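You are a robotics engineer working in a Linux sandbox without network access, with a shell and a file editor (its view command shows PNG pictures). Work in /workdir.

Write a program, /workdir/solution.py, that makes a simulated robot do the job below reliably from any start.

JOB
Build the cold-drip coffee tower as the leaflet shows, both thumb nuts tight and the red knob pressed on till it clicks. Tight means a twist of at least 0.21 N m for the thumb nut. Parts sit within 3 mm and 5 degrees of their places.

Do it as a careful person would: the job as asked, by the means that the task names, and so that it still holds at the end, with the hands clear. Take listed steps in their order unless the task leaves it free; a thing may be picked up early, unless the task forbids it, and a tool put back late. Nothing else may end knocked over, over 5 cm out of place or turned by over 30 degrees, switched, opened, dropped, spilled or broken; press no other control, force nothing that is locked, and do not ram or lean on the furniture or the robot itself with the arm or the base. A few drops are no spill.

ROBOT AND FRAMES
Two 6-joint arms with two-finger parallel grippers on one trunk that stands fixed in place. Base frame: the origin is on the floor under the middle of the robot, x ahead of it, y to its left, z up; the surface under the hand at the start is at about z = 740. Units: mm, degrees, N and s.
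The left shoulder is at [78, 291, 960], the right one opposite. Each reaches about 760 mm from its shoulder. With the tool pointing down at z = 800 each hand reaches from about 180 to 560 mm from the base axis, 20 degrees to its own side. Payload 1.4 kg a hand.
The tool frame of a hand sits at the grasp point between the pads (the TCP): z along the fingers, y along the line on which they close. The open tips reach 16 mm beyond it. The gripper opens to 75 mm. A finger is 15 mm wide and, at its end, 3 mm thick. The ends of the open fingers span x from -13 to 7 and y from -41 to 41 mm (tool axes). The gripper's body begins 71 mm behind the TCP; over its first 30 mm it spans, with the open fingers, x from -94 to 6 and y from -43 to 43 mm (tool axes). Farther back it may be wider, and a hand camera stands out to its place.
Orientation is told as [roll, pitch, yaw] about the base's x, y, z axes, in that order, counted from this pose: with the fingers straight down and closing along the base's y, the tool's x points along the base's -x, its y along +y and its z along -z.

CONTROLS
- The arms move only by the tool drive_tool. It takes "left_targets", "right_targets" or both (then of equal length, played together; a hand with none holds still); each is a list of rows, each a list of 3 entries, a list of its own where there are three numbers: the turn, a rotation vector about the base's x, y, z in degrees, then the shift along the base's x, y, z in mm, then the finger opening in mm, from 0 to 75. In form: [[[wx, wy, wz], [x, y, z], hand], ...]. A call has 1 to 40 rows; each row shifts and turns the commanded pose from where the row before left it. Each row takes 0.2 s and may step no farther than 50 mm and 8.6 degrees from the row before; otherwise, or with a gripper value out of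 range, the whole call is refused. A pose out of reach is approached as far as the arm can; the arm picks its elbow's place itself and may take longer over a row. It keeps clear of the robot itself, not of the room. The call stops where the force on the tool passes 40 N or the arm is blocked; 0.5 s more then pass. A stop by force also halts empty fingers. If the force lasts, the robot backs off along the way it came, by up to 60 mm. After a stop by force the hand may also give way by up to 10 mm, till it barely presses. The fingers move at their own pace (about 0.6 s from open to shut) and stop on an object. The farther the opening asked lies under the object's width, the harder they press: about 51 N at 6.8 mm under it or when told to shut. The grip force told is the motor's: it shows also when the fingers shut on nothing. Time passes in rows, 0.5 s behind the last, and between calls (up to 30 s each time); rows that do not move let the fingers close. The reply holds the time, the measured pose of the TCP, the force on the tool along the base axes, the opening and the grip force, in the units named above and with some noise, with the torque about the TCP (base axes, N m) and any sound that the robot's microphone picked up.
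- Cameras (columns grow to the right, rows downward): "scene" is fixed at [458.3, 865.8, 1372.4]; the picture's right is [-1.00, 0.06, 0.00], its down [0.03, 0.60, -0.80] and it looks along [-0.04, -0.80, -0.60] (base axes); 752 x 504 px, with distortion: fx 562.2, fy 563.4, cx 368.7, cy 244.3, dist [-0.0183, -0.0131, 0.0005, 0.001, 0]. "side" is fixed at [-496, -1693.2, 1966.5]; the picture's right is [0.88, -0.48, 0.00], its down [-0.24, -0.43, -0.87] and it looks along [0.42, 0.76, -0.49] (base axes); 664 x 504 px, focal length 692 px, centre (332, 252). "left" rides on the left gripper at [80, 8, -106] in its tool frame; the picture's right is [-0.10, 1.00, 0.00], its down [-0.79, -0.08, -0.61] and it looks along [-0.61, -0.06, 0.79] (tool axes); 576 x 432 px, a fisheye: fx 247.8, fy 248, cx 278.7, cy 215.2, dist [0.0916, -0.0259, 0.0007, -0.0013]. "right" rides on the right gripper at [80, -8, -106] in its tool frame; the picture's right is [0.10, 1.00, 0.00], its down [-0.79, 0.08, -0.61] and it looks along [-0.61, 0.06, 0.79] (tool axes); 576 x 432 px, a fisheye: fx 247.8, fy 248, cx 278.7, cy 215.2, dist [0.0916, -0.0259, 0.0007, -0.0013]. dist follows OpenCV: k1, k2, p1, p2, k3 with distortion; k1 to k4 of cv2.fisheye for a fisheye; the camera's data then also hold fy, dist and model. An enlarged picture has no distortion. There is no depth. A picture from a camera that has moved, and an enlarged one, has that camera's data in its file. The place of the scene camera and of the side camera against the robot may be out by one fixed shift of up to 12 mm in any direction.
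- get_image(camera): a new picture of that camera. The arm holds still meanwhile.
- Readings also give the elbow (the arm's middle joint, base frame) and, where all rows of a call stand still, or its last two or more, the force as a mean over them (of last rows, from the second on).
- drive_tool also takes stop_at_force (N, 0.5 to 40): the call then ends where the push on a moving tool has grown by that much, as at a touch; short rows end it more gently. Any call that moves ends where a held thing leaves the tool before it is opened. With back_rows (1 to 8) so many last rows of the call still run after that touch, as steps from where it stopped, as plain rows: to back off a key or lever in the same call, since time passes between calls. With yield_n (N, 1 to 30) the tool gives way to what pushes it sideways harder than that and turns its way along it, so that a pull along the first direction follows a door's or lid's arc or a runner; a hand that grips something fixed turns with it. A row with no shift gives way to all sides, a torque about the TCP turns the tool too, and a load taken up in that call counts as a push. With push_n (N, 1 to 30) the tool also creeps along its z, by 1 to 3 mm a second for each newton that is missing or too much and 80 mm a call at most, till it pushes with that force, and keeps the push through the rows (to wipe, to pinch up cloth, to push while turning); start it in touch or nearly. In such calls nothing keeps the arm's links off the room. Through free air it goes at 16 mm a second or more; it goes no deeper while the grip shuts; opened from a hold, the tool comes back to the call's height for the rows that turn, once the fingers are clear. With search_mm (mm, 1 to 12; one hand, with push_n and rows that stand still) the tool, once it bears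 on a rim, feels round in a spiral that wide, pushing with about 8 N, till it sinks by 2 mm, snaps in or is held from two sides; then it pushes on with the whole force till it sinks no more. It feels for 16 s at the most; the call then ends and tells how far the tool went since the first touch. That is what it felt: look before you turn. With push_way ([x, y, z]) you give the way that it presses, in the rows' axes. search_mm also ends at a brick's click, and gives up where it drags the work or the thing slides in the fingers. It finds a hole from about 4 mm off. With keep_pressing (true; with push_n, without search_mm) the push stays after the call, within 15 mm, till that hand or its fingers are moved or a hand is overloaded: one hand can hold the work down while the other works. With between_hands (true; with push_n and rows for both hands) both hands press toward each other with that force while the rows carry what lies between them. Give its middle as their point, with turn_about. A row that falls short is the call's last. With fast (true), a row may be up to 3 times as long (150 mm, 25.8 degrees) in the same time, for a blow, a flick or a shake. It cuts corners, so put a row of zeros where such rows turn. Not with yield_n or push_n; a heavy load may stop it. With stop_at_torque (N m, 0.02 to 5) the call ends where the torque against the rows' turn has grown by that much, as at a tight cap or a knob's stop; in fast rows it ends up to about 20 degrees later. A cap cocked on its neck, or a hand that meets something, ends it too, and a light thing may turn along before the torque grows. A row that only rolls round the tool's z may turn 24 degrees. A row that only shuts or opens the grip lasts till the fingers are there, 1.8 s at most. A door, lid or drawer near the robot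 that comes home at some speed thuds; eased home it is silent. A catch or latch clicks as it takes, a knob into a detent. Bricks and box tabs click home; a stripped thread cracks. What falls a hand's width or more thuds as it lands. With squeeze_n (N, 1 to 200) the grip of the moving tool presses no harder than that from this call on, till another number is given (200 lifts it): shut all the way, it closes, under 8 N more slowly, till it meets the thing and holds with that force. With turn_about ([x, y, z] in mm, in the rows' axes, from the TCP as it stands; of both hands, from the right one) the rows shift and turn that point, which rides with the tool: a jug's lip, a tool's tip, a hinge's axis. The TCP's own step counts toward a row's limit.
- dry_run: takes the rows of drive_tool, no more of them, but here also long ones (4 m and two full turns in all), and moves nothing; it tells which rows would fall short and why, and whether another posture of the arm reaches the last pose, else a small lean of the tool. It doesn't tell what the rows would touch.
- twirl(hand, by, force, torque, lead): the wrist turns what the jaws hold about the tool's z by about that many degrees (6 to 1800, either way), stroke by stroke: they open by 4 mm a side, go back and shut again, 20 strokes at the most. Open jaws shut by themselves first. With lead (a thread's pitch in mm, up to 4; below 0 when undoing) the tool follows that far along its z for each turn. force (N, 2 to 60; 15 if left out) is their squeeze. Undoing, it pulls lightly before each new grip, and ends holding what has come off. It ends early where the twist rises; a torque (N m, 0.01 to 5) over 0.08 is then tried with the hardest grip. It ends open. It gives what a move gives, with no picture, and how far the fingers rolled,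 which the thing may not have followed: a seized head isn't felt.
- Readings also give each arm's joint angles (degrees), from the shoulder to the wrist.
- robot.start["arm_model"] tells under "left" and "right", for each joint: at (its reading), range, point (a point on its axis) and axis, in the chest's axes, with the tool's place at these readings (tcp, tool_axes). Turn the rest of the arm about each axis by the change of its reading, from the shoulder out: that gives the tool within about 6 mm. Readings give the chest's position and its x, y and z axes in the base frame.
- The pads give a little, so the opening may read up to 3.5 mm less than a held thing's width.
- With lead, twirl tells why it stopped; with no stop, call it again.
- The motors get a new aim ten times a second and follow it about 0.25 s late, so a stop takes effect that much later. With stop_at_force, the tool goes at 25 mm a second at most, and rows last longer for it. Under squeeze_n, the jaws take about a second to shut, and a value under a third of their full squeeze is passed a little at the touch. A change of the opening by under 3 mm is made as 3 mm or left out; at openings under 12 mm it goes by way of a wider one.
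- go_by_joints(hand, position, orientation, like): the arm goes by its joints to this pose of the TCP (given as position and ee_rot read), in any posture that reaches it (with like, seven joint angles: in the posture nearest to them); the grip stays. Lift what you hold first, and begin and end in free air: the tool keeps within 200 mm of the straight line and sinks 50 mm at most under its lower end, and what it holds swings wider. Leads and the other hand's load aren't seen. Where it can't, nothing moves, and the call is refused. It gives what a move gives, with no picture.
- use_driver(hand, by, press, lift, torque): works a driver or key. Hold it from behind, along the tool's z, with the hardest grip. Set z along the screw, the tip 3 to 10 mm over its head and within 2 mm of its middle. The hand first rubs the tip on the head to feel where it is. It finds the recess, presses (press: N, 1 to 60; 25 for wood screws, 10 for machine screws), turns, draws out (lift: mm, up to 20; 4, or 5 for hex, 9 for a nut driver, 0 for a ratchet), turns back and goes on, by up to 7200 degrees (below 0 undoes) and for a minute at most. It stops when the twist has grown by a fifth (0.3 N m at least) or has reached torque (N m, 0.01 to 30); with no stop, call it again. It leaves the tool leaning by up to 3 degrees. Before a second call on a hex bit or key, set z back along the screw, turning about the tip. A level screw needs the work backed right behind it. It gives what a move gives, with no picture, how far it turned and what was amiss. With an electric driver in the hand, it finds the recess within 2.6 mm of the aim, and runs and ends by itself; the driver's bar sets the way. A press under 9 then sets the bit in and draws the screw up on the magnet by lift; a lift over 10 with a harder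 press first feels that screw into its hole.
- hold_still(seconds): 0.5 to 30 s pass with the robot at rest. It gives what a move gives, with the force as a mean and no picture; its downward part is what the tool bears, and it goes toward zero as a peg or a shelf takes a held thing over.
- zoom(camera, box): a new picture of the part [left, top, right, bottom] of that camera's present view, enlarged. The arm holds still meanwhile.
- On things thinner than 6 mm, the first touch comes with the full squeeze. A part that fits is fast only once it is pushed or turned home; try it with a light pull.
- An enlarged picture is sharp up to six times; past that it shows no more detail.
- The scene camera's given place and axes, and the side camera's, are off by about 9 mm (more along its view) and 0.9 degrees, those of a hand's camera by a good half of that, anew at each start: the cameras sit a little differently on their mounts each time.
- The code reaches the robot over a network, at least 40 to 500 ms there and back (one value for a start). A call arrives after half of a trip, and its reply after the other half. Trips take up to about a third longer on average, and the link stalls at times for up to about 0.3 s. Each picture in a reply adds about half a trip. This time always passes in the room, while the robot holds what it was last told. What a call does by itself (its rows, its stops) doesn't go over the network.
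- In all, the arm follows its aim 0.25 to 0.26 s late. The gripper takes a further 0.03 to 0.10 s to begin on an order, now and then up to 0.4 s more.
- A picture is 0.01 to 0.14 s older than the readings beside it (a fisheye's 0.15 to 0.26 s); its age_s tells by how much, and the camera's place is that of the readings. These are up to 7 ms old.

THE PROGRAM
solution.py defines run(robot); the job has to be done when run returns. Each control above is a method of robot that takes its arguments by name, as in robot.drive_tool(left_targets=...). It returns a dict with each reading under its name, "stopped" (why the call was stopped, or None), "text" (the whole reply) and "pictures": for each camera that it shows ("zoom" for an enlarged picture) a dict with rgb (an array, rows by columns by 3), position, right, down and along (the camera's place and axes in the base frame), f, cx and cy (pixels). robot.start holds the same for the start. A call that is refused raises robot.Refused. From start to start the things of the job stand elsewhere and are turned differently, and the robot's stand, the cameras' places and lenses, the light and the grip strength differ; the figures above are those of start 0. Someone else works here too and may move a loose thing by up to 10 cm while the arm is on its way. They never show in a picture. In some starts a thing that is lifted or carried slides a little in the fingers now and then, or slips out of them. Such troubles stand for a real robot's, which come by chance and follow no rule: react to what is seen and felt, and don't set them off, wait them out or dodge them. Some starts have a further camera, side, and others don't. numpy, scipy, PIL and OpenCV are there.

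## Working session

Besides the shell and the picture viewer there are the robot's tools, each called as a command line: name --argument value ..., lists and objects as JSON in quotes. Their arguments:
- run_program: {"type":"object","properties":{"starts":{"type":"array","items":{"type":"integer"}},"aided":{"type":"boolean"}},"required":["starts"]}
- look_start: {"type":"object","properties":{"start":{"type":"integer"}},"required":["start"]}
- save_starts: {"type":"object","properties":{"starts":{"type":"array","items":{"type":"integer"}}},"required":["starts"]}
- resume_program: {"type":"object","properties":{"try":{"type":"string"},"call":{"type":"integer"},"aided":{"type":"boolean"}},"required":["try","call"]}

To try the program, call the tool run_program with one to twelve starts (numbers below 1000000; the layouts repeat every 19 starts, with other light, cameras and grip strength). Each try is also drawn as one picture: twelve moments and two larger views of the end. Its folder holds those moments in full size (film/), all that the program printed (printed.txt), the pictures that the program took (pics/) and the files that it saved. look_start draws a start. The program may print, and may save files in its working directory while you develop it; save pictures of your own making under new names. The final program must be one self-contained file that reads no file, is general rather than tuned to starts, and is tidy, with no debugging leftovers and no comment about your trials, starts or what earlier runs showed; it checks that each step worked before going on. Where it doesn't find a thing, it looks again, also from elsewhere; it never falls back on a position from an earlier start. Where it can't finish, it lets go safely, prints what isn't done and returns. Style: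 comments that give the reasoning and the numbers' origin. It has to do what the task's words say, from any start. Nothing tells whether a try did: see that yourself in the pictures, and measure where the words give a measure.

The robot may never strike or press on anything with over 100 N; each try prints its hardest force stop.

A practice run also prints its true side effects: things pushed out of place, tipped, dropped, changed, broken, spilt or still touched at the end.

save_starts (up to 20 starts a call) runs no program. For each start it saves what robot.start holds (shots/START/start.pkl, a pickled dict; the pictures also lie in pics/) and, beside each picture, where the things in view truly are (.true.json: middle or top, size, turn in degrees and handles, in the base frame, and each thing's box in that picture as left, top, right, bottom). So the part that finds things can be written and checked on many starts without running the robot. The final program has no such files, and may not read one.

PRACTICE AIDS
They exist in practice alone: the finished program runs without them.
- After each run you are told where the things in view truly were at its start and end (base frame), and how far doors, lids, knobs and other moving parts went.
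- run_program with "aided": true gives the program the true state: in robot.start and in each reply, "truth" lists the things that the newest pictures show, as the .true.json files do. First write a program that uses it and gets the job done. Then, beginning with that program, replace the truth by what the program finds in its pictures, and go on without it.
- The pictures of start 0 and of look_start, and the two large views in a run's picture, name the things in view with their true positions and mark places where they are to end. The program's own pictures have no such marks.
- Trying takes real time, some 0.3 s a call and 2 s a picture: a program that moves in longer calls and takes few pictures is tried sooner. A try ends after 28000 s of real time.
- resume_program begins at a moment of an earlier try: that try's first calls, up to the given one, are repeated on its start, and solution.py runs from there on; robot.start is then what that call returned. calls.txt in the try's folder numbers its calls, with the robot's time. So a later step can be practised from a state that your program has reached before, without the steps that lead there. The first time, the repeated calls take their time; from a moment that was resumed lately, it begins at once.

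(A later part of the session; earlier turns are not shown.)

```bash
cd /workdir; cat > dev/k0.py <<'EOF'
import numpy as np, cv2, pickle
from scipy.spatial.transform import Rotation as Rot
def rv(v): return Rot.from_rotvec(np.radians(v)).as_matrix()
def vr(R): return np.degrees(Rot.from_matrix(R).as_rotvec())
DOWN=np.diag([-1.,1,-1])
def from_rpy(e): return Rot.from_euler('xyz',e,degrees=True).as_matrix()@DOWN
def to_rpy(R): return Rot.from_matrix(R@DOWN).as_euler('xyz',degrees=True)
def att(heading,tilt): return rv([0,0,heading])@rv([0,-tilt,0])@DOWN
def unit(v): v=np.asarray(v,float); return v/np.linalg.norm(v)
class Kin:
    def __init__(s,m,chest):
        k=[0,1,3,4,5,6]
        s.at=np.array(m['at'])[k]; s.rng=np.array(m['range'])[k]
        s.pt=np.array(m['point'])[k]+chest; s.ax=np.array([unit(m['axis'][i]) for i in k])
        s.tcp=np.array(m['tcp'])+chest; s.R0=Rot.from_matrix(np.array(m['tool_axes']).T).as_matrix()
    def fk(s,q,full=False):
        R=np.eye(3);t=np.zeros(3);P=[];A=[]
        for i in range(6):
            P.append(R@s.pt[i]+t);A.append(R@s.ax[i])
            Ri=rv(s.ax[i]*(q[i]-s.at[i])); t=t+R@(s.pt[i]-Ri@s.pt[i]); R=R@Ri
        return (R@s.tcp+t,R@s.R0)+((np.array(P),np.array(A)) if full else ())
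    def ik(s,p,R,q0):
        q=np.array(q0,float)
        for it in range(60):
            p1,R1,P,A=s.fk(q,True)
            e=np.r_[p-p1,200*np.radians(vr(R@R1.T))]
            if np.linalg.norm(e)<.05: break
            J=np.vstack([np.cross(A,p1-P).T,200*A.T])
            d=np.degrees(np.linalg.solve(J.T@J+100*np.eye(6),J.T@e)); d*=min(1,20/np.abs(d).max())
            q=np.clip(q+d,s.rng[:,0],s.rng[:,1])
        return q,np.linalg.norm(e)
def project(pic,X):
    X=np.atleast_2d(X)-np.array(pic['position']); c=X@np.array([pic['right'],pic['down'],pic['along']]).T
    f=pic['f'];fy=pic.get('fy',f)
    if pic.get('model')=='fisheye':
        r=np.hypot(c[:,0],c[:,1])+1e-9; th=np.arctan2(r,c[:,2]); k=pic['dist']
        d=th*(1+k[0]*th**2+k[1]*th**4+k[2]*th**6+k[3]*th**8)/r
        return np.c_[pic['cx']+f*c[:,0]*d,pic['cy']+fy*c[:,1]*d]
    return np.c_[pic['cx']+f*c[:,0]/c[:,2],pic['cy']+fy*c[:,1]/c[:,2]]
class Arm:
    def __init__(s,robot,side):
        s.robot=robot;s.side=side;s.r=robot.start
        s.kin=Kin(robot.start['arm_model'][side],np.array(robot.start['chest position']))
        s.p,s.R=s.pose();s.g=75;s.cam=None;s.log=[]
    def pose(s): return np.array(s.r[s.side+'_position']),from_rpy(s.r[s.side+'_ee_rot'])
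    def q(s): return np.array(s.r[s.side+'_joint angles'])[[0,1,3,4,5,6]]
    def move(s,p=None,R=None,g=None,step=35,turn=7,extra=0,**kw):
        p=s.p if p is None else np.array(p,float); R=s.R if R is None else R; g=s.g if g is None else g
        w=vr(R@s.R.T); d=p-s.p; n=int(max(1,np.ceil(np.linalg.norm(d)/step),np.ceil(np.linalg.norm(w)/turn)))
        rows=[[list(w/n),list(d/n),g]]*n+[[[0,0,0],[0,0,0],g]]*extra
        s.r=s.robot.drive_tool(**{s.side+'_targets':rows},**kw); s.g=g
        s.p,s.R=p,R
        if s.r['stopped']: print('STOP',s.r['stopped']); s.p,s.R=s.pose()
        return s.r
    def snap(s,tag=''):
        r=s.robot.get_image(camera=s.side); s.cam=r['pictures'][s.side]
        s.log.append(dict(tag=tag,side=s.side,pic=s.cam,r={k:v for k,v in s.r.items() if k!='pictures'},truth=r.get('truth'))); return s.cam
    def zoom(s,X,rad,tag=''):
        p,R=s.pose(); c=dict(s.robot.start['pictures'][s.side]); p0=np.array(s.robot.start[s.side+'_position']);R0=from_rpy(s.robot.start[s.side+'_ee_rot'])
        c['position']=p+R@R0.T@(np.array(c['position'])-p0)
        for k in('right','down','along'): c[k]=R@R0.T@np.array(c[k])
        u=project(c,X)[0]; h=max(30,248*rad/np.linalg.norm(np.array(X)-c['position']))
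        box=[int(max(0,u[0]-h)),int(max(0,u[1]-h)),int(min(575,u[0]+h)),int(min(431,u[1]+h))]
        r=s.robot.zoom(camera=s.side,box=box); pic=r['pictures']['zoom']
        s.log.append(dict(tag=tag,side=s.side,pic=pic,r={k:v for k,v in s.r.items() if k!='pictures'},truth=r.get('truth'),box=box)); return pic
EOF
cat > solution.py <<'EOF'
import sys; sys.path.insert(0,'/workdir/dev')
from k0 import *
def run(robot):
    T={}
    for t in robot.start['truth']: T.setdefault(t['name'],[]).append(np.array(t['centre']))
    R=Arm(robot,'right');L=Arm(robot,'left')
    def look(a,X,rad,tag,head,tilt,dist=150):
        Rm=att(head,tilt); d=Rm@unit([-.72,0,.69]); cam=np.array(X)-d*dist
        p=cam-Rm@np.array([80,0,-106]); 
        q,e=a.kin.ik(p,Rm,a.q()); print(tag,p.round(),round(e,1),q.round())
        a.move(p,Rm,extra=2); a.zoom(X,rad,tag); 
    R.move([300,-250,950],att(0,0))
    for n,rad in(('mesh filter',36),('filter cup',55),('seat collar',40),('shower disc',40),('water reservoir',60)):
        look(R,T[n][0],rad,n,0 if n!='mesh filter' else -60,0,260)
        look(R,T[n][0],rad,n,0 if n!='mesh filter' else -60,20,290)
    look(R,T['reservoir lid'][0],40,'lid',0,0,270)
    look(R,[460,-10,748],30,'knob',10,0,300)
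    R.move([300,-250,1000],att(0,0))
    L.move([300,250,1000],att(0,0))
    look(L,T['walnut shelf'][0],95,'shelf',0,0,270)
    look(L,[520,372,747],30,'nut',0,20,260)
    look(L,T['long spacer'][0],70,'long',0,30,290)
    L.zoom(T['short spacer'][0],60,'short');L.zoom(T['valve rod'][0],70,'valve')
    L.move([300,250,1020],att(0,10))
    look(L,[381,41,770],110,'base',-60,10,380)
    L.zoom([381,41,760],45,'ring')
    L.zoom([383,103,950],25,'rodtop')
    L.zoom(T['coffee carafe'][0],55,'carafe')
    L.snap()
    pickle.dump(R.log+L.log,open('log.pkl','wb'))
EOF
```

```text
(no output)
```

run_program --starts '[0]' --aided true

```text
start 0: the program ran to its end; ended at 40 s after 42 calls; force stops 0; side effects: none; picture: runs/005_start0/film.png
truly, at the start (base frame, mm): dripper base middle [381.0, 41.0, 852.0], turned -92.0 degrees; long spacer middle [570.0, 311.0, 800.0], turned -67.0 degrees; short spacer middle [609.0, 219.0, 785.0], turned -67.0 degrees; walnut shelf middle [433.0, 332.0, 746.0], turned -93.0 degrees; long spacer middle [589.0, 265.0, 800.0], turned -67.0 degrees; short spacer middle [628.0, 173.0, 785.0], turned -67.0 degrees; walnut shelf middle [212.0, 304.0, 746.0], turned 80.0 degrees; coffee carafe middle [263.0, 16.0, 777.0], turned 3.0 degrees; filter cup middle [350.0, -361.0, 773.0], turned -100.0 degrees; mesh filter middle [255.0, -249.0, 754.0], turned -115.0 degrees; shower disc middle [488.0, -273.0, 748.0], turned -101.0 degrees; seat collar middle [476.0, -358.0, 748.0], turned -3.0 degrees; water reservoir middle [442.0, -139.0, 779.0], turned -32.0 degrees; valve rod middle [648.0, 127.0, 799.0], turned -67.0 degrees; reservoir lid middle [339.0, -104.0, 748.0], turned 123.0 degrees; thumb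 nut middle [660.0, 437.0, 747.0], turned 158.0 degrees
truly, at the end (base frame, mm): dripper base middle [383.0, 41.0, 852.0], turned -91.0 degrees; long spacer middle [570.0, 311.0, 800.0], turned -67.0 degrees; short spacer middle [609.0, 219.0, 785.0], turned -67.0 degrees; walnut shelf middle [433.0, 332.0, 746.0], turned -93.0 degrees; long spacer middle [589.0, 265.0, 800.0], turned -67.0 degrees; short spacer middle [628.0, 173.0, 785.0], turned -67.0 degrees; walnut shelf middle [212.0, 304.0, 746.0], turned 80.0 degrees; coffee carafe middle [263.0, 16.0, 777.0], turned 3.0 degrees; filter cup middle [350.0, -361.0, 773.0], turned -100.0 degrees; mesh filter middle [255.0, -249.0, 754.0], turned -115.0 degrees; shower disc middle [488.0, -273.0, 748.0], turned -101.0 degrees; seat collar middle [476.0, -358.0, 748.0], turned -3.0 degrees; water reservoir middle [442.0, -139.0, 779.0], turned -32.0 degrees; valve rod middle [648.0, 127.0, 799.0], turned -67.0 degrees; reservoir lid middle [339.0, -104.0, 748.0], turned 123.0 degrees; thumb nut middle [660.0, 437.0, 747.0], turned 158.0 degrees
mesh filter [ 201. -156.  828.] 0.0 [ 33.  -5. 147.  38.  90.  93.]
mesh filter [ 178. -116.  799.] 15.6 [ 61.   9. 140.  42. 107. 118.]
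filter cup [ 242. -361.  847.] 0.0 [-15.   1. 136.  43.  90. -15.]
filter cup [ 196. -361.  818.] 0.0 [-27. -27. 163.  26.  81. -25.]
seat collar [ 368. -358.  822.] 0.0 [ -9.  28. 108.  45.  90.  -9.]
seat collar [ 322. -358.  793.] 0.0 [-13.   9. 143.   9.  86. -12.]
shower disc [ 380. -273.  822.] 0.0 [  4.  29. 105.  46.  90.   4.]
shower disc [ 334. -273.  793.] 0.0 [  6.  10. 142.   9.  92.   6.]
water reservoir [ 334. -139.  853.] 0.0 [ 27.  24. 105.  51.  90.  27.]
water reservoir [ 288. -139.  824.] 0.0 [ 37.   6. 136.  22. 102.  35.]
lid [ 224. -104.  829.] 0.0 [ 43.  13. 126.  40.  90.  43.]
knob [325. -34. 850.] 0.0 [42. 36. 87. 57. 90. 32.]
shelf [318. 332. 827.] 0.0 [ -6.  17. 122.  41.  90.  -6.]
nut [394. 372. 780.] 0.0 [-13.  24. 126.  11.  86. -12.]
long [411. 311. 817.] 0.0 [ -2.  14. 132.   4.  89.  -2.]
base [272. 230. 891.] 0.0 [ 21.  -7. 131.  48.  84. -39.]
```

```bash
cd /workdir; cat > dev/mont.py <<'EOF'
import cv2,pickle,sys,numpy as np
def mont(ims,cols=4,size=480,out='/workdir/pics/m.png',tags=None):
    o=[]
    for i,im in enumerate(ims):
        k=size/max(im.shape[:2]); t=np.zeros((size,size,3),np.uint8); r=cv2.resize(im,None,fx=k,fy=k,interpolation=cv2.INTER_AREA)[:size,:size]; t[:r.shape[0],:r.shape[1]]=r
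        if tags: cv2.putText(t,str(tags[i]),(4,16),0,.5,(255,255,0),1)
        o.append(t)
    while len(o)%cols:o.append(o[0]*0)
    cv2.imwrite(out,np.vstack([np.hstack(o[i:i+cols]) for i in range(0,len(o),cols)])[:,:,::-1])
def bright(im,g=.7): return (255*(im/255.)**g).astype(np.uint8)
EOF
cd dev; python3 -c "
from mont import *
L=pickle.load(open('../runs/005_start0/log.pkl','rb'))
ims=[bright(l['pic']['rgb'][::-1,::-1].copy()) for l in L]; tags=[f\"{i} {l['tag']}\" for i,l in enumerate(L)]
mont(ims[:12],tags=tags[:12]); mont(ims[12:],tags=tags[12:],out='../pics/m2.png')
"
```

```text
(no output)
```

View /workdir/pics/m.png

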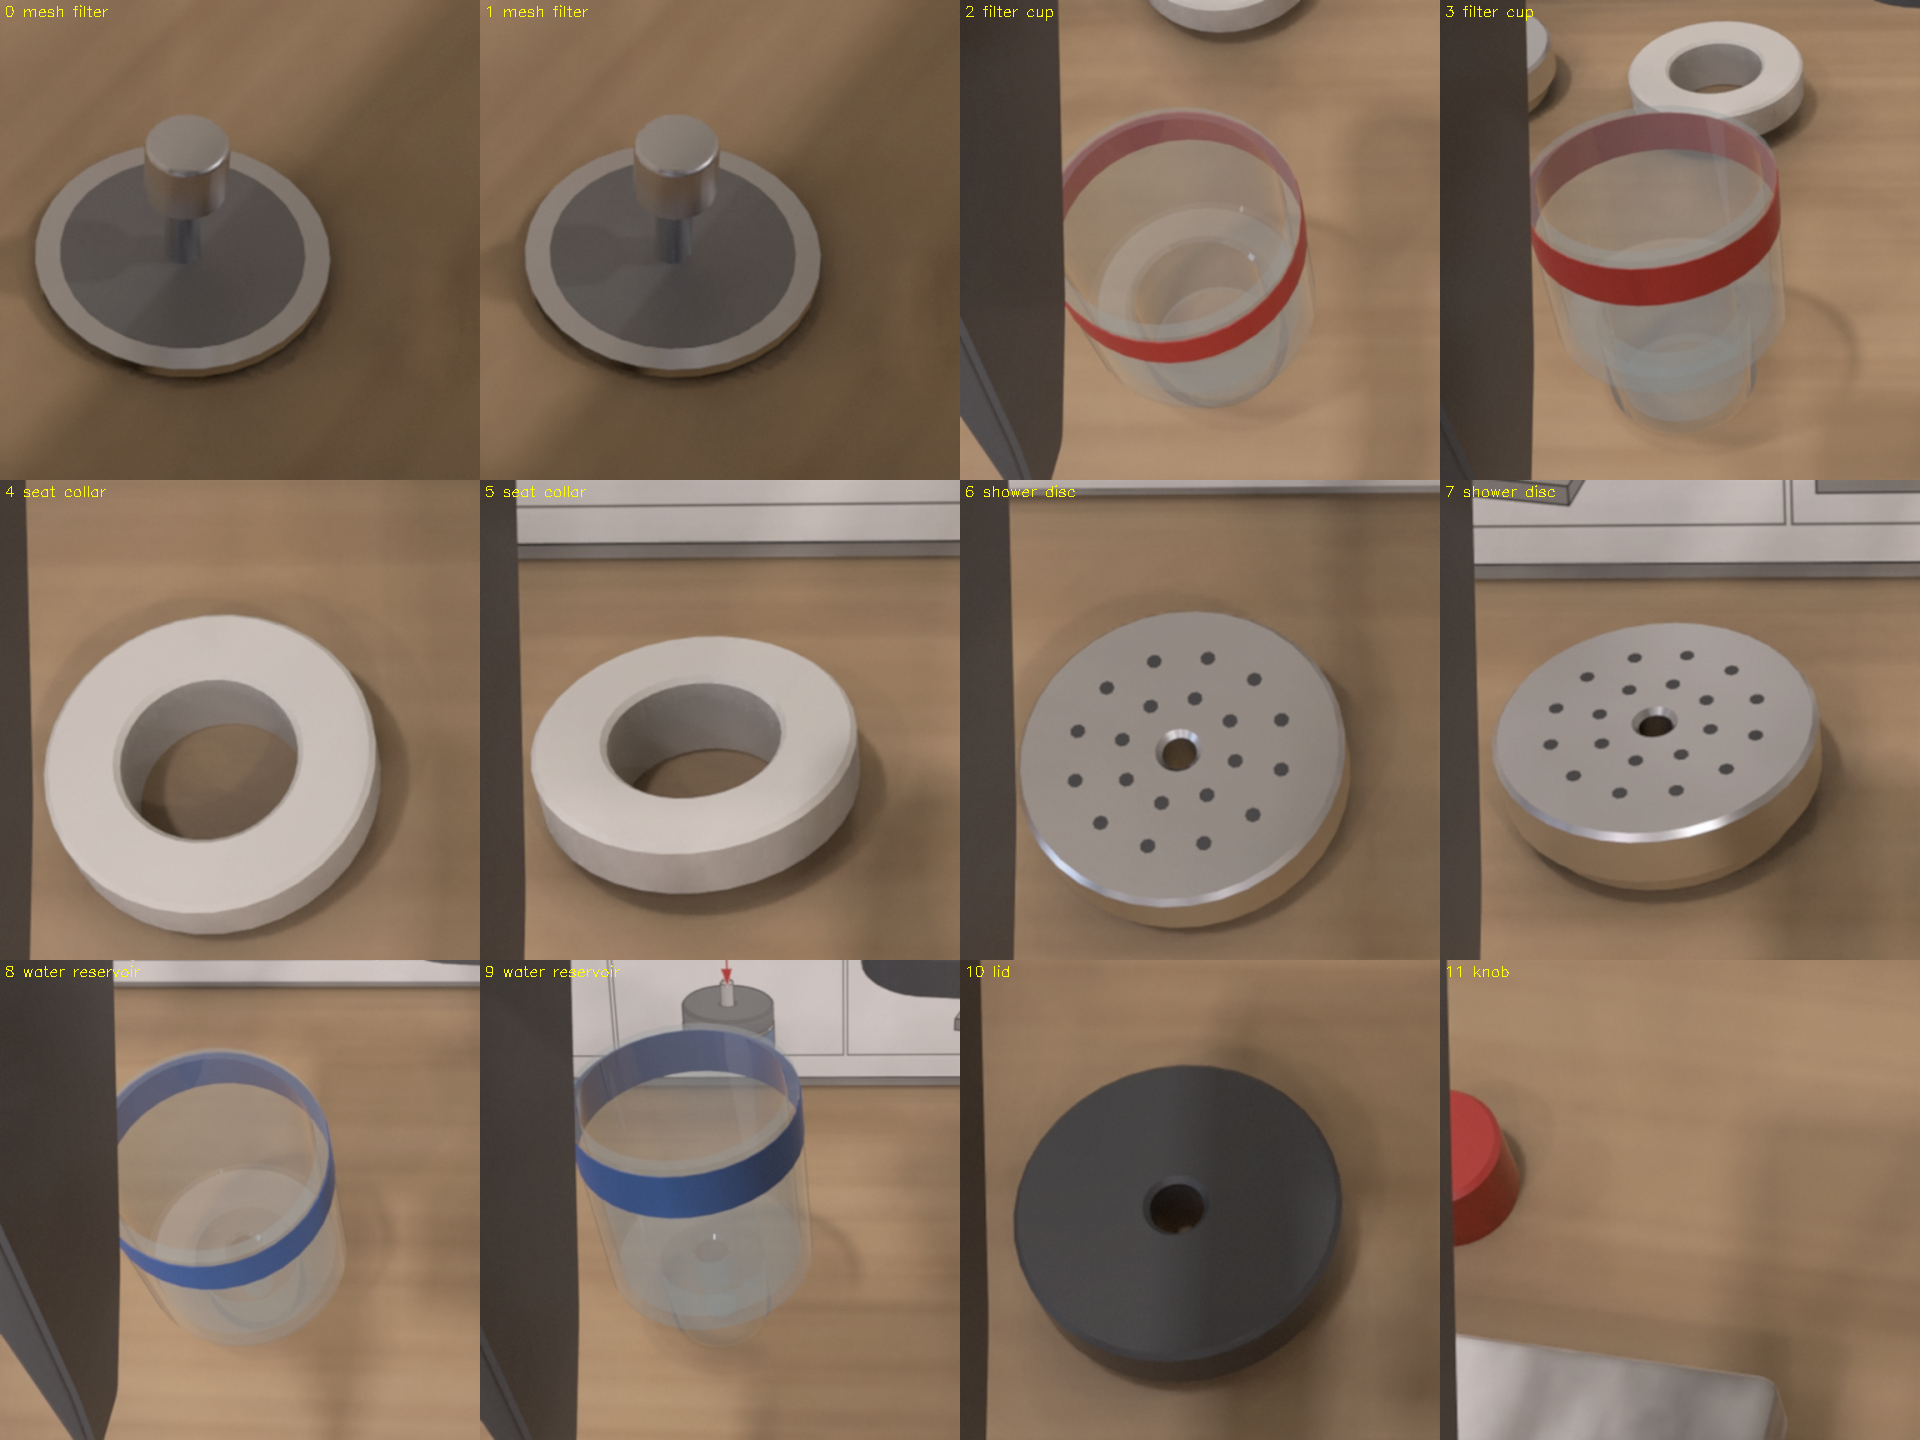

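View /workdir/pics/m2.png

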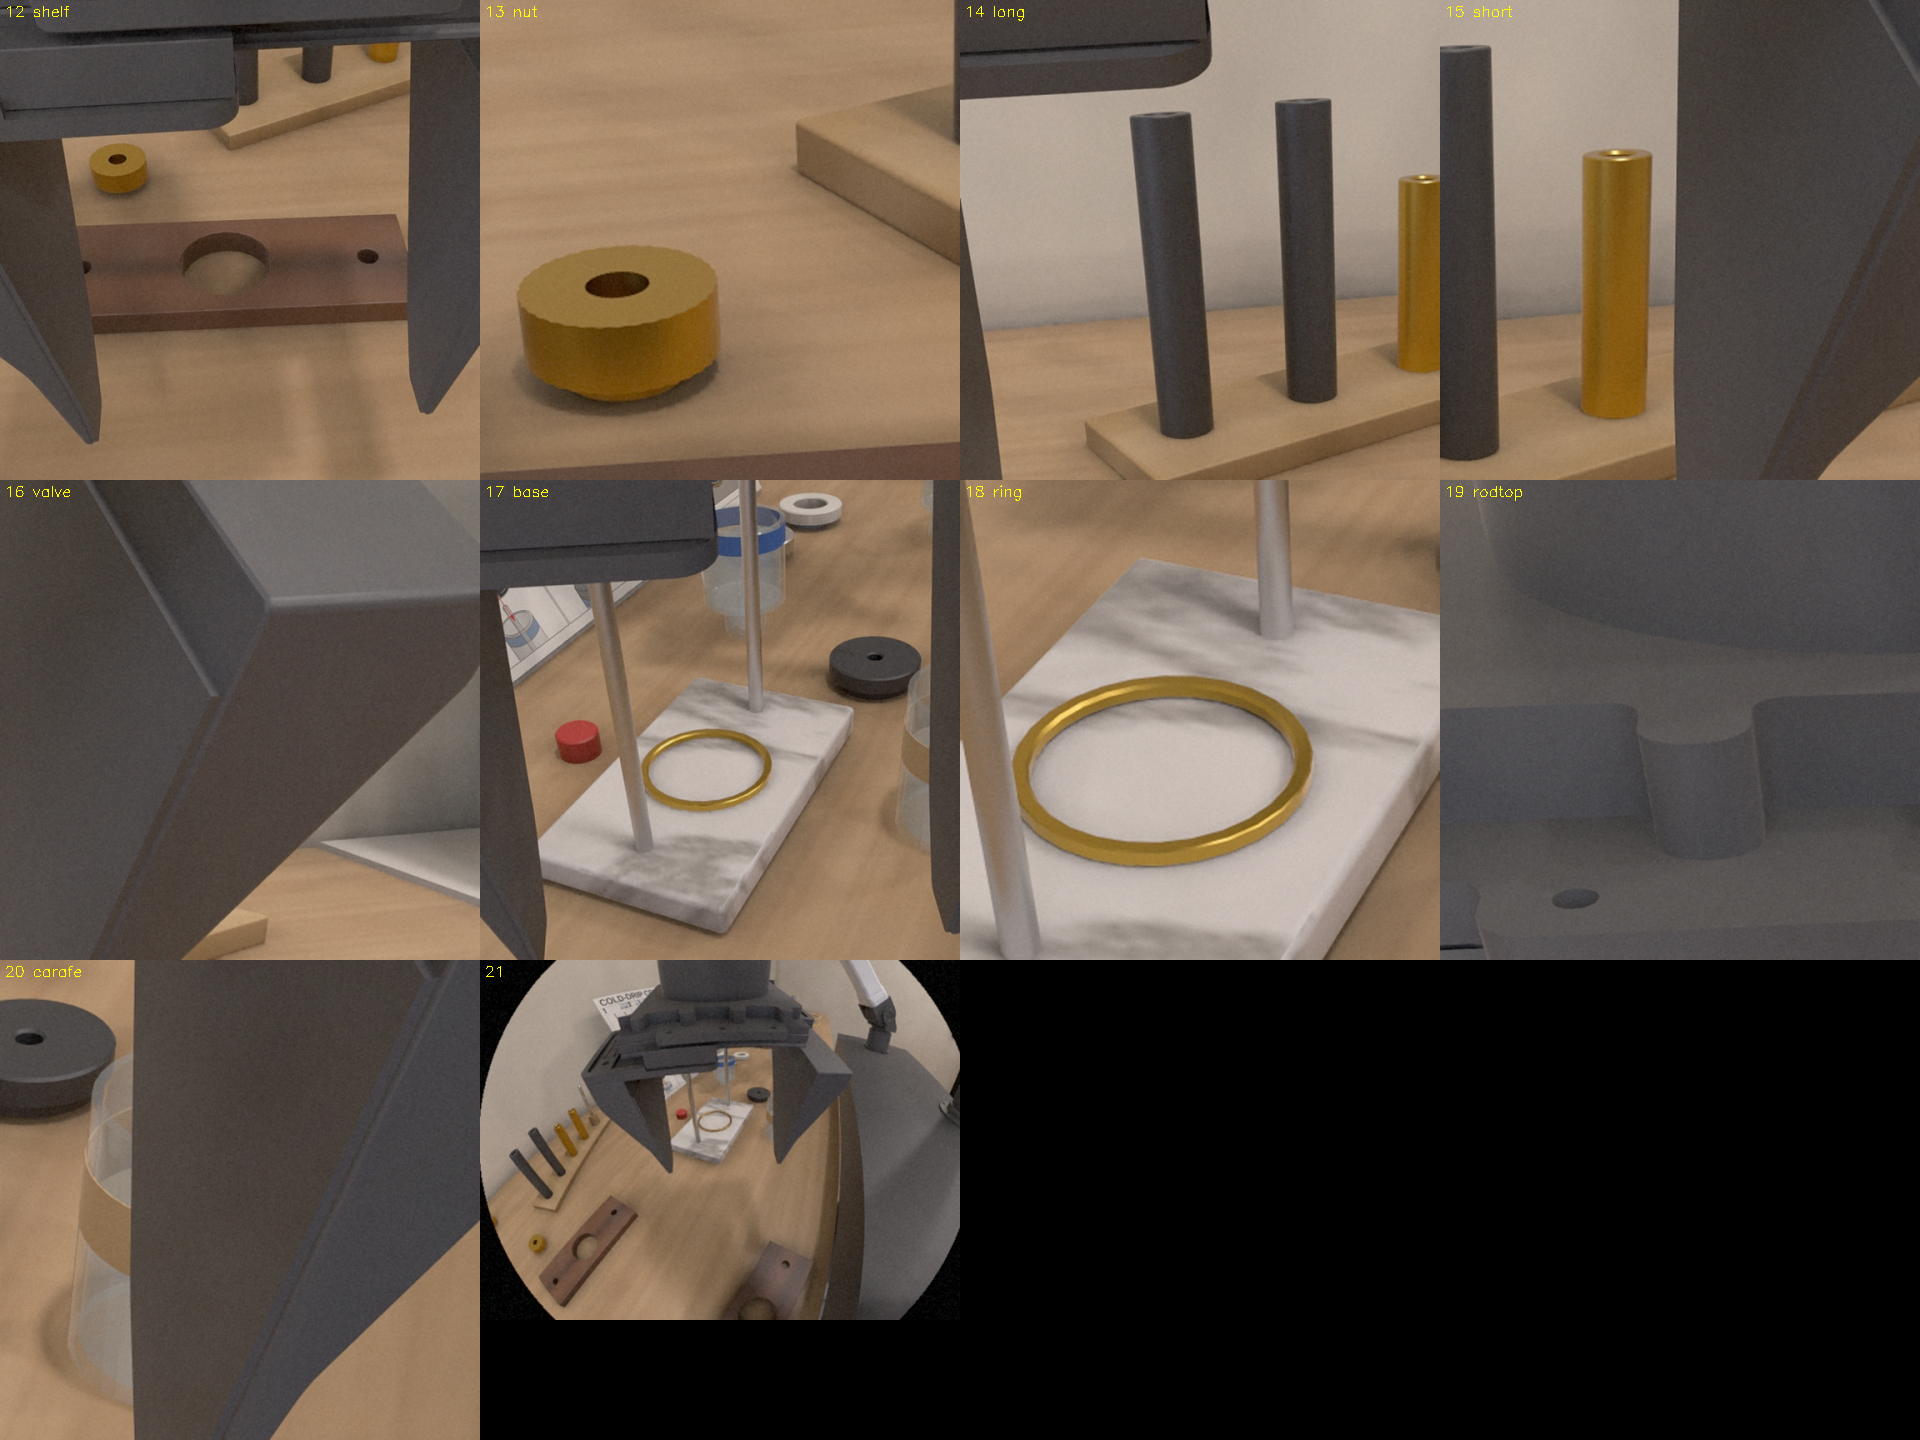

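```bash
cd /workdir; cat > solution.py <<'EOF'
import sys; sys.path.insert(0,'/workdir/dev')
from k0 import *
def run(robot):
    R=Arm(robot,'right');L=Arm(robot,'left')
    def pr(tag):
        r=L.r; b=[t for t in robot.get_image(camera='scene')['truth'] if t['name']=='dripper base']
        print(tag,r['left_position'],r['left_ee_rot'],r['left_contact_force'],r['left_torque'],r['left_grip_width'],r['left_grip_force'],b[0]['centre'],b[0]['yaw'],b[0]['tilt'])
    R.move([300,-300,1000],att(0,0))
    A=att(-80,65); d=np.array([np.cos(np.radians(-80)),np.sin(np.radians(-80)),0])
    rod=np.array([383,103,835.])
    L.move([330,230,1000],att(-40,30)); L.move(rod-50*d+[0,0,60],A); L.move(rod-50*d,A,extra=2); L.snap(); pr('pre')
    L.zoom(rod,40)
    L.move(rod,A,step=10,extra=2); L.snap(); L.zoom(rod,40); pr('at')
    L.move(g=0,extra=3); pr('shut')
    for i in range(4):
        L.move(L.p+[0,25,0],step=5,extra=2); pr('drag')
    L.move(R=att(-55,65),turn=2,extra=2); pr('turn')
    L.move(R=att(-80,65),turn=2,extra=2); pr('turn')
    for i in range(3):
        L.move(L.p+[0,0,10],step=3,extra=3); pr('lift')
    L.snap()
    L.move(L.p+[0,0,-30],step=3,extra=3); pr('down')
    L.move(R=att(-40,65),turn=2,extra=2); pr('turn')
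    L.move(g=75,extra=3); L.move(L.p-50*unit(L.R[:,2]*[1,1,0])); pr('end')
    pickle.dump(R.log+L.log,open('log.pkl','wb'))
EOF
```

```text
(no output)
```

run_program --starts '[0]' --aided true

```text
start 0: the program ran to its end; ended at 48 s after 39 calls; force stops 0; side effects: none; picture: runs/006_start0/film.png
truly, at the start (base frame, mm): dripper base middle [381.0, 41.0, 852.0], turned -92.0 degrees; long spacer middle [570.0, 311.0, 800.0], turned -67.0 degrees; short spacer middle [609.0, 219.0, 785.0], turned -67.0 degrees; walnut shelf middle [433.0, 332.0, 746.0], turned -93.0 degrees; long spacer middle [589.0, 265.0, 800.0], turned -67.0 degrees; short spacer middle [628.0, 173.0, 785.0], turned -67.0 degrees; walnut shelf middle [212.0, 304.0, 746.0], turned 80.0 degrees; coffee carafe middle [263.0, 16.0, 777.0], turned 3.0 degrees; filter cup middle [350.0, -361.0, 773.0], turned -100.0 degrees; mesh filter middle [255.0, -249.0, 754.0], turned -115.0 degrees; shower disc middle [488.0, -273.0, 748.0], turned -101.0 degrees; seat collar middle [476.0, -358.0, 748.0], turned -3.0 degrees; water reservoir middle [442.0, -139.0, 779.0], turned -32.0 degrees; valve rod middle [648.0, 127.0, 799.0], turned -67.0 degrees; reservoir lid middle [339.0, -104.0, 748.0], turned 123.0 degrees; thumb nut middle [660.0, 437.0, 747.0], turned 158.0 degrees
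truly, at the end (base frame, mm): dripper base middle [393.0, 147.0, 852.0], turned -87.0 degrees; long spacer middle [570.0, 311.0, 800.0], turned -67.0 degrees; short spacer middle [609.0, 219.0, 785.0], turned -67.0 degrees; walnut shelf middle [433.0, 332.0, 746.0], turned -93.0 degrees; long spacer middle [589.0, 265.0, 800.0], turned -67.0 degrees; short spacer middle [628.0, 173.0, 785.0], turned -67.0 degrees; walnut shelf middle [212.0, 304.0, 746.0], turned 80.0 degrees; coffee carafe middle [263.0, 16.0, 777.0], turned 3.0 degrees; filter cup middle [350.0, -361.0, 773.0], turned -100.0 degrees; mesh filter middle [255.0, -249.0, 754.0], turned -115.0 degrees; shower disc middle [488.0, -273.0, 748.0], turned -101.0 degrees; seat collar middle [476.0, -358.0, 748.0], turned -3.0 degrees; water reservoir middle [442.0, -139.0, 779.0], turned -32.0 degrees; valve rod middle [648.0, 127.0, 799.0], turned -67.0 degrees; reservoir lid middle [339.0, -104.0, 748.0], turned 123.0 degrees; thumb nut middle [660.0, 437.0, 747.0], turned 158.0 degrees
pre [375.6, 153.9, 834.8] [-0.3, -64.7, -79.5] [0.8, 0.8, 1.2] [0.05, 0.01, 0.02] 75.1 0.0 [381.0, 41.0, 852.0] -92.0 0
at [380.4, 103.7, 837.0] [-0.1, -65.3, -80.3] [-1.4, 0.2, 1.4] [0.01, 0.03, -0.01] 75.1 0.1 [381.0, 41.0, 852.0] -92.0 0
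shut [382.2, 103.4, 838.1] [-2.1, -65.4, -77.7] [0.0, 2.3, 3.0] [-0.02, 0.37, -0.09] 7.8 51.1 [380.0, 41.0, 852.0] -92.0 1
drag [380.6, 123.5, 838.5] [-3.0, -66.3, -77.3] [1.3, -5.6, 0.5] [-0.16, 0.2, 0.18] 7.8 51.4 [380.0, 58.0, 852.0] -88.0 1
drag [378.7, 148.3, 837.5] [-5.4, -66.1, -74.9] [0.2, -5.2, 0.5] [-0.08, 0.23, 0.14] 7.8 50.9 [381.0, 83.0, 852.0] -86.0 0
drag [378.6, 174.8, 837.1] [-6.0, -65.8, -74.0] [-0.1, -6.7, 1.1] [-0.12, 0.26, 0.2] 7.8 51.4 [385.0, 110.0, 852.0] -83.0 0
drag [378.9, 199.7, 837.4] [-6.0, -66.0, -73.9] [0.6, -5.4, 0.0] [-0.06, 0.27, 0.15] 7.8 51.4 [388.0, 134.0, 852.0] -81.0 0
turn [379.8, 198.9, 836.7] [-3.5, -65.8, -53.2] [4.1, -2.0, 0.5] [-0.05, 0.23, -0.18] 7.8 50.8 [388.0, 135.0, 852.0] -81.0 0
turn [379.5, 200.9, 837.5] [-5.2, -65.6, -74.3] [-0.6, -1.9, 1.6] [-0.03, 0.33, 0.15] 7.8 50.9 [389.0, 137.0, 852.0] -81.0 0
lift [377.6, 204.0, 839.0] [-4.6, -64.1, -75.2] [0.8, -1.3, -6.5] [-0.16, 0.13, 0.07] 7.8 50.3 [387.0, 140.0, 852.0] -81.0 0
lift [376.7, 207.9, 845.3] [-4.3, -62.5, -75.4] [0.8, -2.0, -8.1] [0.0, 0.08, 0.08] 7.8 51.3 [386.0, 144.0, 855.0] -81.0 3
lift [377.6, 208.3, 854.1] [-3.3, -62.0, -76.4] [1.6, -1.5, -8.5] [0.09, 0.08, 0.03] 7.8 51.2 [387.0, 145.0, 860.0] -81.0 6
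down [388.1, 208.5, 837.6] [-0.2, -64.4, -78.2] [0.8, 11.8, 12.3] [0.09, 0.69, -0.04] 7.8 51.2 [391.0, 148.0, 853.0] -88.0 2
turn [387.1, 206.2, 838.1] [2.8, -65.8, -41.9] [1.7, 3.8, 2.1] [-0.09, 0.31, -0.18] 7.8 50.8 [387.0, 147.0, 854.0] -87.0 3
end [347.5, 238.3, 836.1] [1.0, -65.5, -39.9] [0.5, -0.5, -1.5] [0.05, -0.01, 0.0] 74.7 0.1 [393.0, 147.0, 852.0] -87.0 0
```

View /workdir/runs/006_start0/film.png

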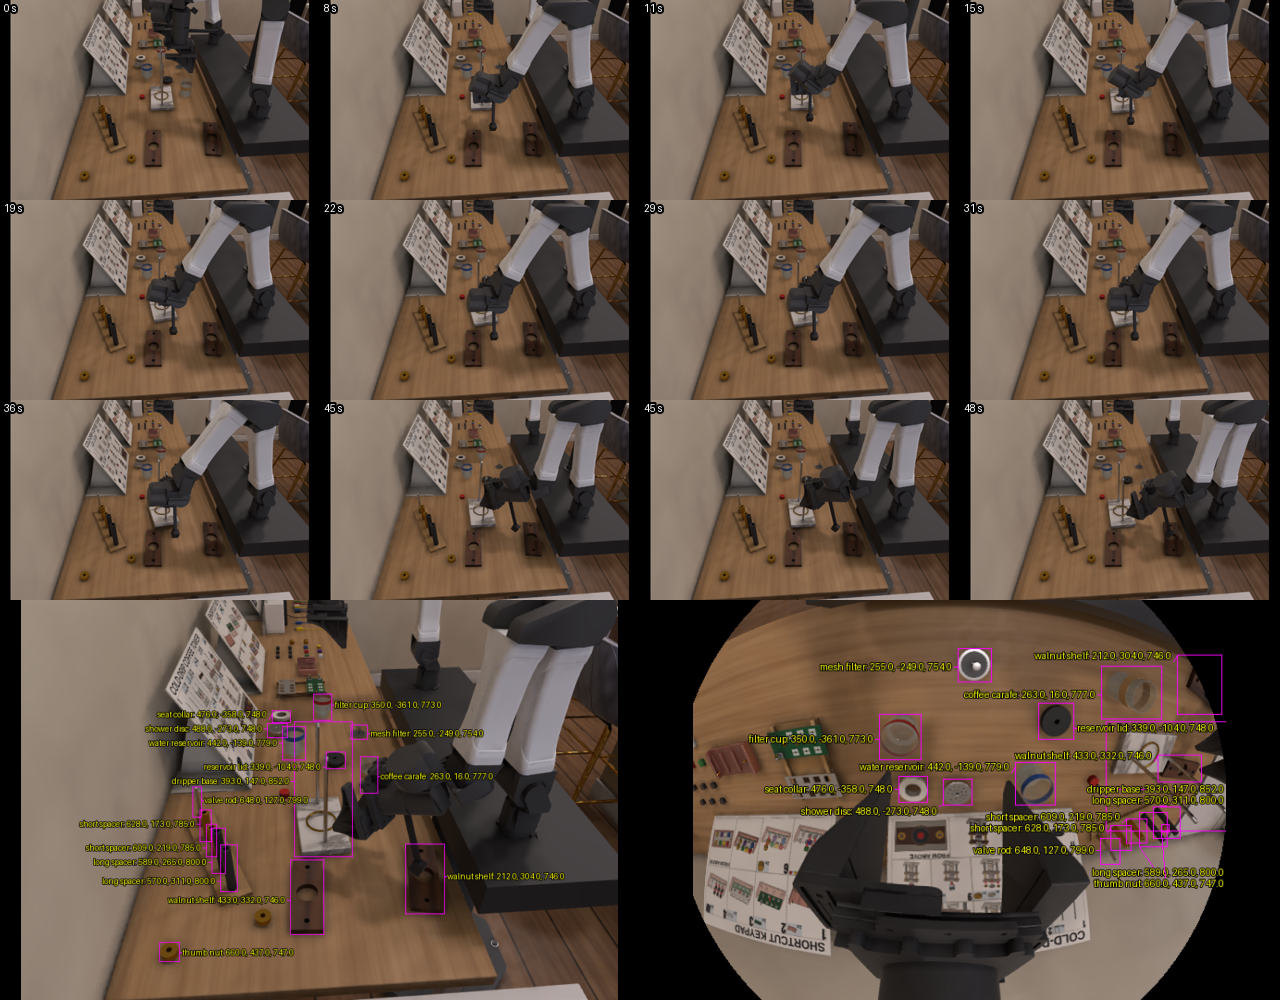

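```bash
cd /workdir
cat > solution.py <<'EOF'
import sys; sys.path.insert(0,'/workdir/dev')
from k0 import *
def run(robot):
    R=Arm(robot,'right');L=Arm(robot,'left')
    log=[]
    def sz(X,rad,tag,cam='scene'):
        c=robot.start['pictures'][cam]; u=project(c,X)[0]; h=c['f']*rad/np.linalg.norm(np.array(X)-c['position'])
        r=robot.zoom(camera=cam,box=[int(max(0,u[0]-h)),int(max(0,u[1]-h)),int(u[0]+h),int(u[1]+h)])
        log.append(dict(tag=tag,side=cam,pic=r['pictures']['zoom'],r={k:v for k,v in R.r.items() if k!='pictures'}))
    # gripper portraits: right hand seen by the left camera
    R.move([330,-200,1010],att(0,0))
    L.move([330,260,1040],att(-30,20)); L.move([400,180,1100],att(-90,60)); L.move([400,180,1130],att(-90,90),extra=2)
    L.move(g=0,extra=3)
    for hd,g in((0,75),(90,75),(90,0),(-80,75)):
        R.move([330,-200,990],att(hd,0),g=g,extra=3); L.r=R.r
        L.zoom([360,-200,1070],150,f'grip {hd} {g}')
    R.move([330,-200,1010],att(0,0),g=75)
    R.move([330,-150,1050],att(80,45)); R.move([330,-100,1050],att(90,90),extra=2); L.r=R.r
    L.zoom([330,-130,1060],120,'front')
    L.snap()
    R.move([330,-150,1050],att(80,45)); R.move([330,-200,1010],att(0,0),g=75)
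    L.move([400,180,1100],att(-90,60),g=75); L.move([330,260,1010],att(0,0))
    # calibration views
    rng=np.random.default_rng(1)
    for a,sg in((L,1),(R,-1)):
        n=0
        while n<36:
            p=np.array([rng.uniform(230,520),sg*rng.uniform(170,400),rng.uniform(900,1060)])
            hd=rng.uniform(-110,50)*sg; Rm=att(hd,rng.uniform(-15,50))
            if p[2]<1000 and (abs(p[1])<230 or p[0]>450): continue
            q,e=a.kin.ik(p,Rm,a.q())
            if e>.1 or np.any(q<a.kin.rng[:,0]+5) or np.any(q>a.kin.rng[:,1]-5) or np.abs(q-a.q()).max()>70: continue
            cam=p+Rm@[80,0,-106]
            if cam[0]<220 or cam[2]<950 or cam[1]*sg<(50 if cam[2]>1030 else 190): continue
            a.move(p,Rm,extra=1,step=45,turn=8.4); a.snap('cal'); n+=1
        a.move([330,260*sg,1010],att(0,0))
    pickle.dump(R.log+L.log+log,open('log.pkl','wb'))
EOF
```

```text
(no output)
```

run_program --starts '[0]' --aided true

```text
start 0: the program ran to its end; ended at 191 s after 168 calls; force stops 0; side effects: none; picture: runs/007_start0/film.png
truly, at the start (base frame, mm): dripper base middle [381.0, 41.0, 852.0], turned -92.0 degrees; long spacer middle [570.0, 311.0, 800.0], turned -67.0 degrees; short spacer middle [609.0, 219.0, 785.0], turned -67.0 degrees; walnut shelf middle [433.0, 332.0, 746.0], turned -93.0 degrees; long spacer middle [589.0, 265.0, 800.0], turned -67.0 degrees; short spacer middle [628.0, 173.0, 785.0], turned -67.0 degrees; walnut shelf middle [212.0, 304.0, 746.0], turned 80.0 degrees; coffee carafe middle [263.0, 16.0, 777.0], turned 3.0 degrees; filter cup middle [350.0, -361.0, 773.0], turned -100.0 degrees; mesh filter middle [255.0, -249.0, 754.0], turned -115.0 degrees; shower disc middle [488.0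, -273.0, 748.0], turned -101.0 degrees; seat collar middle [476.0, -358.0, 748.0], turned -3.0 degrees; water reservoir middle [442.0, -139.0, 779.0], turned -32.0 degrees; valve rod middle [648.0, 127.0, 799.0], turned -67.0 degrees; reservoir lid middle [339.0, -104.0, 748.0], turned 123.0 degrees; thumb nut middle [660.0, 437.0, 747.0], turned 158.0 degrees
truly, at the end (base frame, mm): dripper base middle [392.0, 44.0, 852.0], turned -100.0 degrees; long spacer middle [570.0, 311.0, 800.0], turned -67.0 degrees; short spacer middle [609.0, 219.0, 785.0], turned -67.0 degrees; walnut shelf middle [433.0, 332.0, 746.0], turned -93.0 degrees; long spacer middle [589.0, 265.0, 800.0], turned -67.0 degrees; short spacer middle [628.0, 173.0, 785.0], turned -67.0 degrees; walnut shelf middle [212.0, 304.0, 746.0], turned 80.0 degrees; coffee carafe middle [263.0, 16.0, 777.0], turned 3.0 degrees; filter cup middle [350.0, -361.0, 773.0], turned -100.0 degrees; mesh filter middle [255.0, -249.0, 754.0], turned -115.0 degrees; shower disc middle [488.0, -273.0, 748.0], turned -101.0 degrees; seat collar middle [476.0, -358.0, 748.0], turned -3.0 degrees; water reservoir middle [442.0, -139.0, 779.0], turned -32.0 degrees; valve rod middle [648.0, 127.0, 799.0], turned -67.0 degrees; reservoir lid middle [339.0, -104.0, 748.0], turned 123.0 degrees; thumb nut middle [660.0, 437.0, 747.0], turned 158.0 degrees
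```

```bash
cd /workdir/dev; python3 -c "
from mont import *
L=pickle.load(open('../runs/007_start0/log.pkl','rb'))
L=[l for l in L if l['tag']!='cal']
ims=[bright(l['pic']['rgb'][::-1,::-1].copy(),.6) for l in L]; tags=[f\"{i} {l['tag']}\" for i,l in enumerate(L)]
mont(ims,tags=tags,cols=3,size=576)
"
```

```text
(no output)
```

View /workdir/pics/m.png

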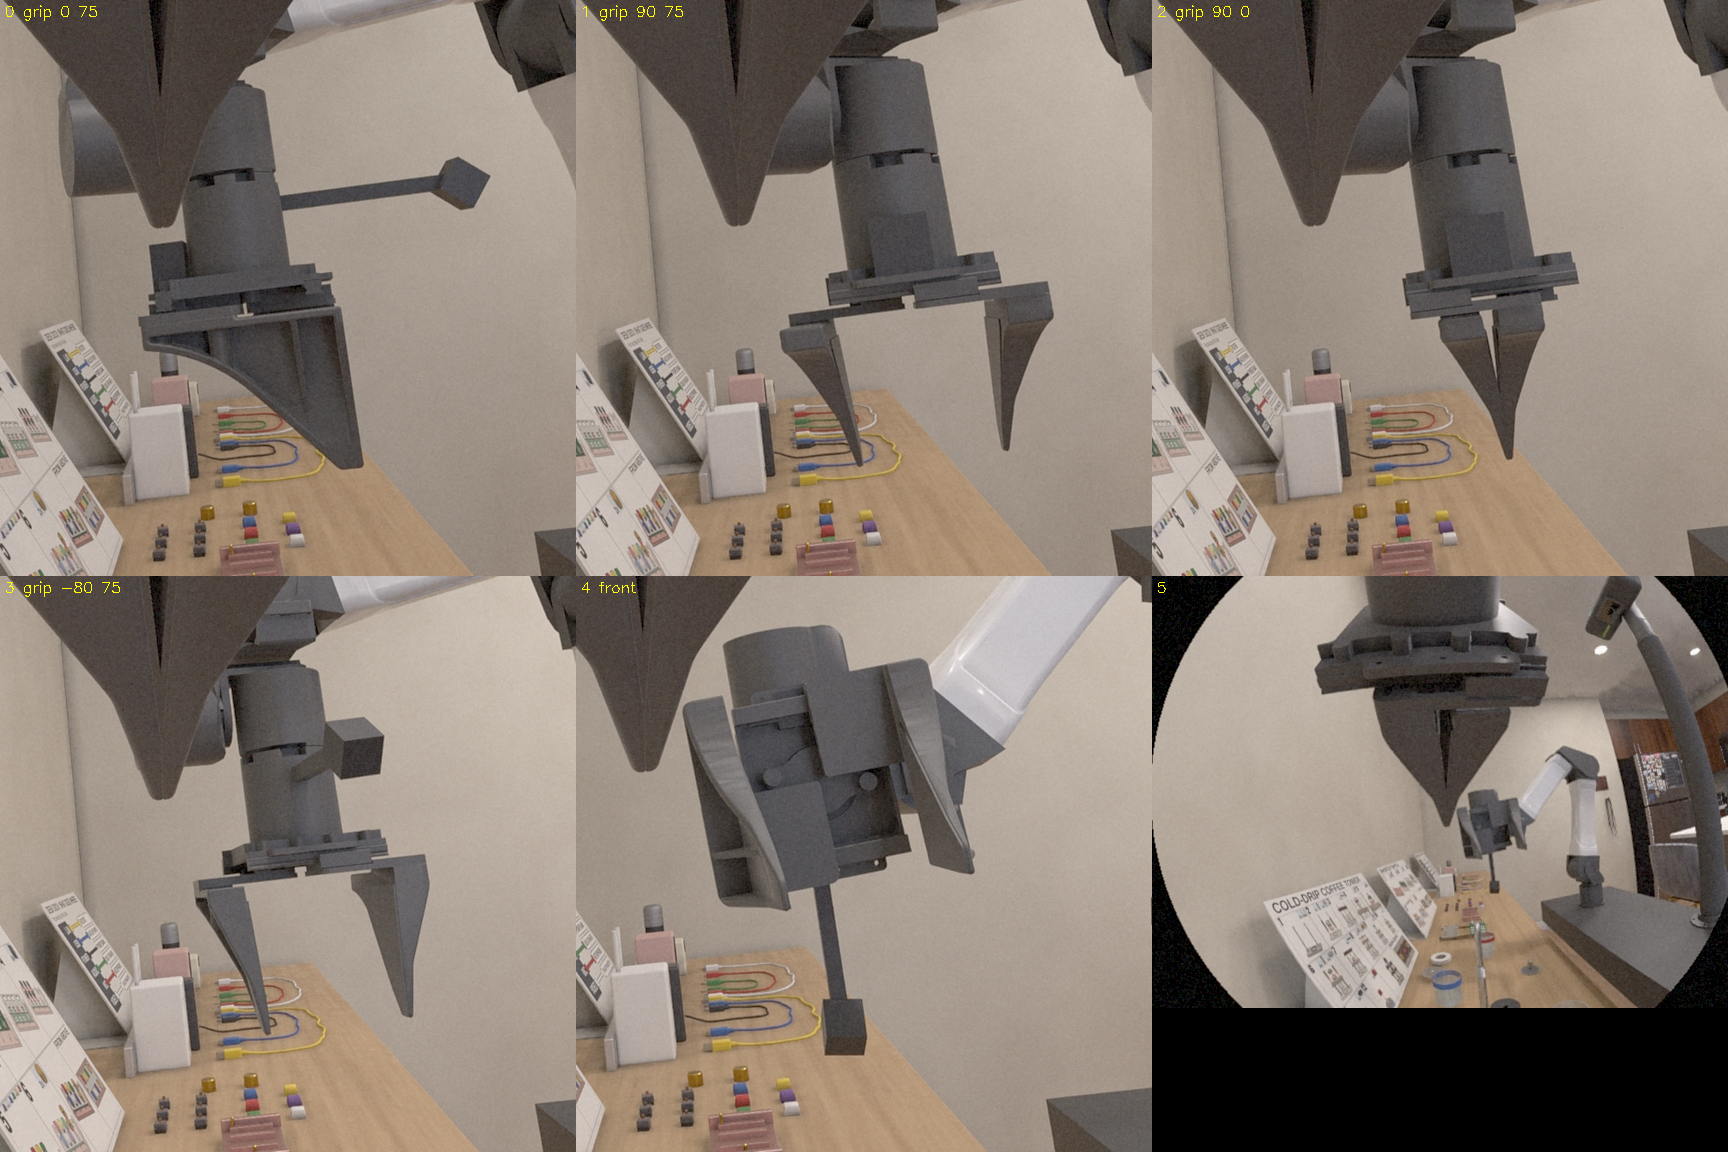

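```bash
cd /workdir/dev; cat > g1.py <<'EOF'
from k0 import *; from mont import *
L=pickle.load(open('../runs/007_start0/log.pkl','rb'))
Rr=[l for l in L if l['tag'].startswith('grip')]
out=[]
for l,plane in ((Rr[0],'xz'),(Rr[1],'yz'),(Rr[2],'yz')):
    p=np.array(l['r']['right_position']);R=from_rpy(l['r']['right_ee_rot'])
    k=2.5
    u,v=np.meshgrid(np.arange(-140,120,1/k),np.arange(-240,40,1/k))
    if plane=='xz': X=np.c_[u.ravel(),u.ravel()*0+38,v.ravel()]
    else: X=np.c_[u.ravel()*0-10,u.ravel(),v.ravel()]
    px=project(l['pic'],p+X@R.T).reshape(*u.shape,2).astype(np.float32)
    im=cv2.remap(bright(l['pic']['rgb'],.5),px[...,0],px[...,1],cv2.INTER_CUBIC)
    for a in range(-140,120,20): cv2.line(im,(int((a+140)*k),0),(int((a+140)*k),700),(255,0,0) if a==0 else (0,160,0),1); cv2.putText(im,str(a),(int((a+140)*k),12),0,.4,(0,0,255))
    for a in range(-240,40,20): cv2.line(im,(0,int((a+240)*k)),(650,int((a+240)*k)),(255,0,0) if a==0 else (0,160,0),1); cv2.putText(im,str(a),(0,int((a+240)*k)),0,.4,(0,0,255))
    out.append(im)
cv2.imwrite('../pics/m.png',np.hstack(out)[:,:,::-1])
EOF
python3 g1.py
```

```text
(no output)
```

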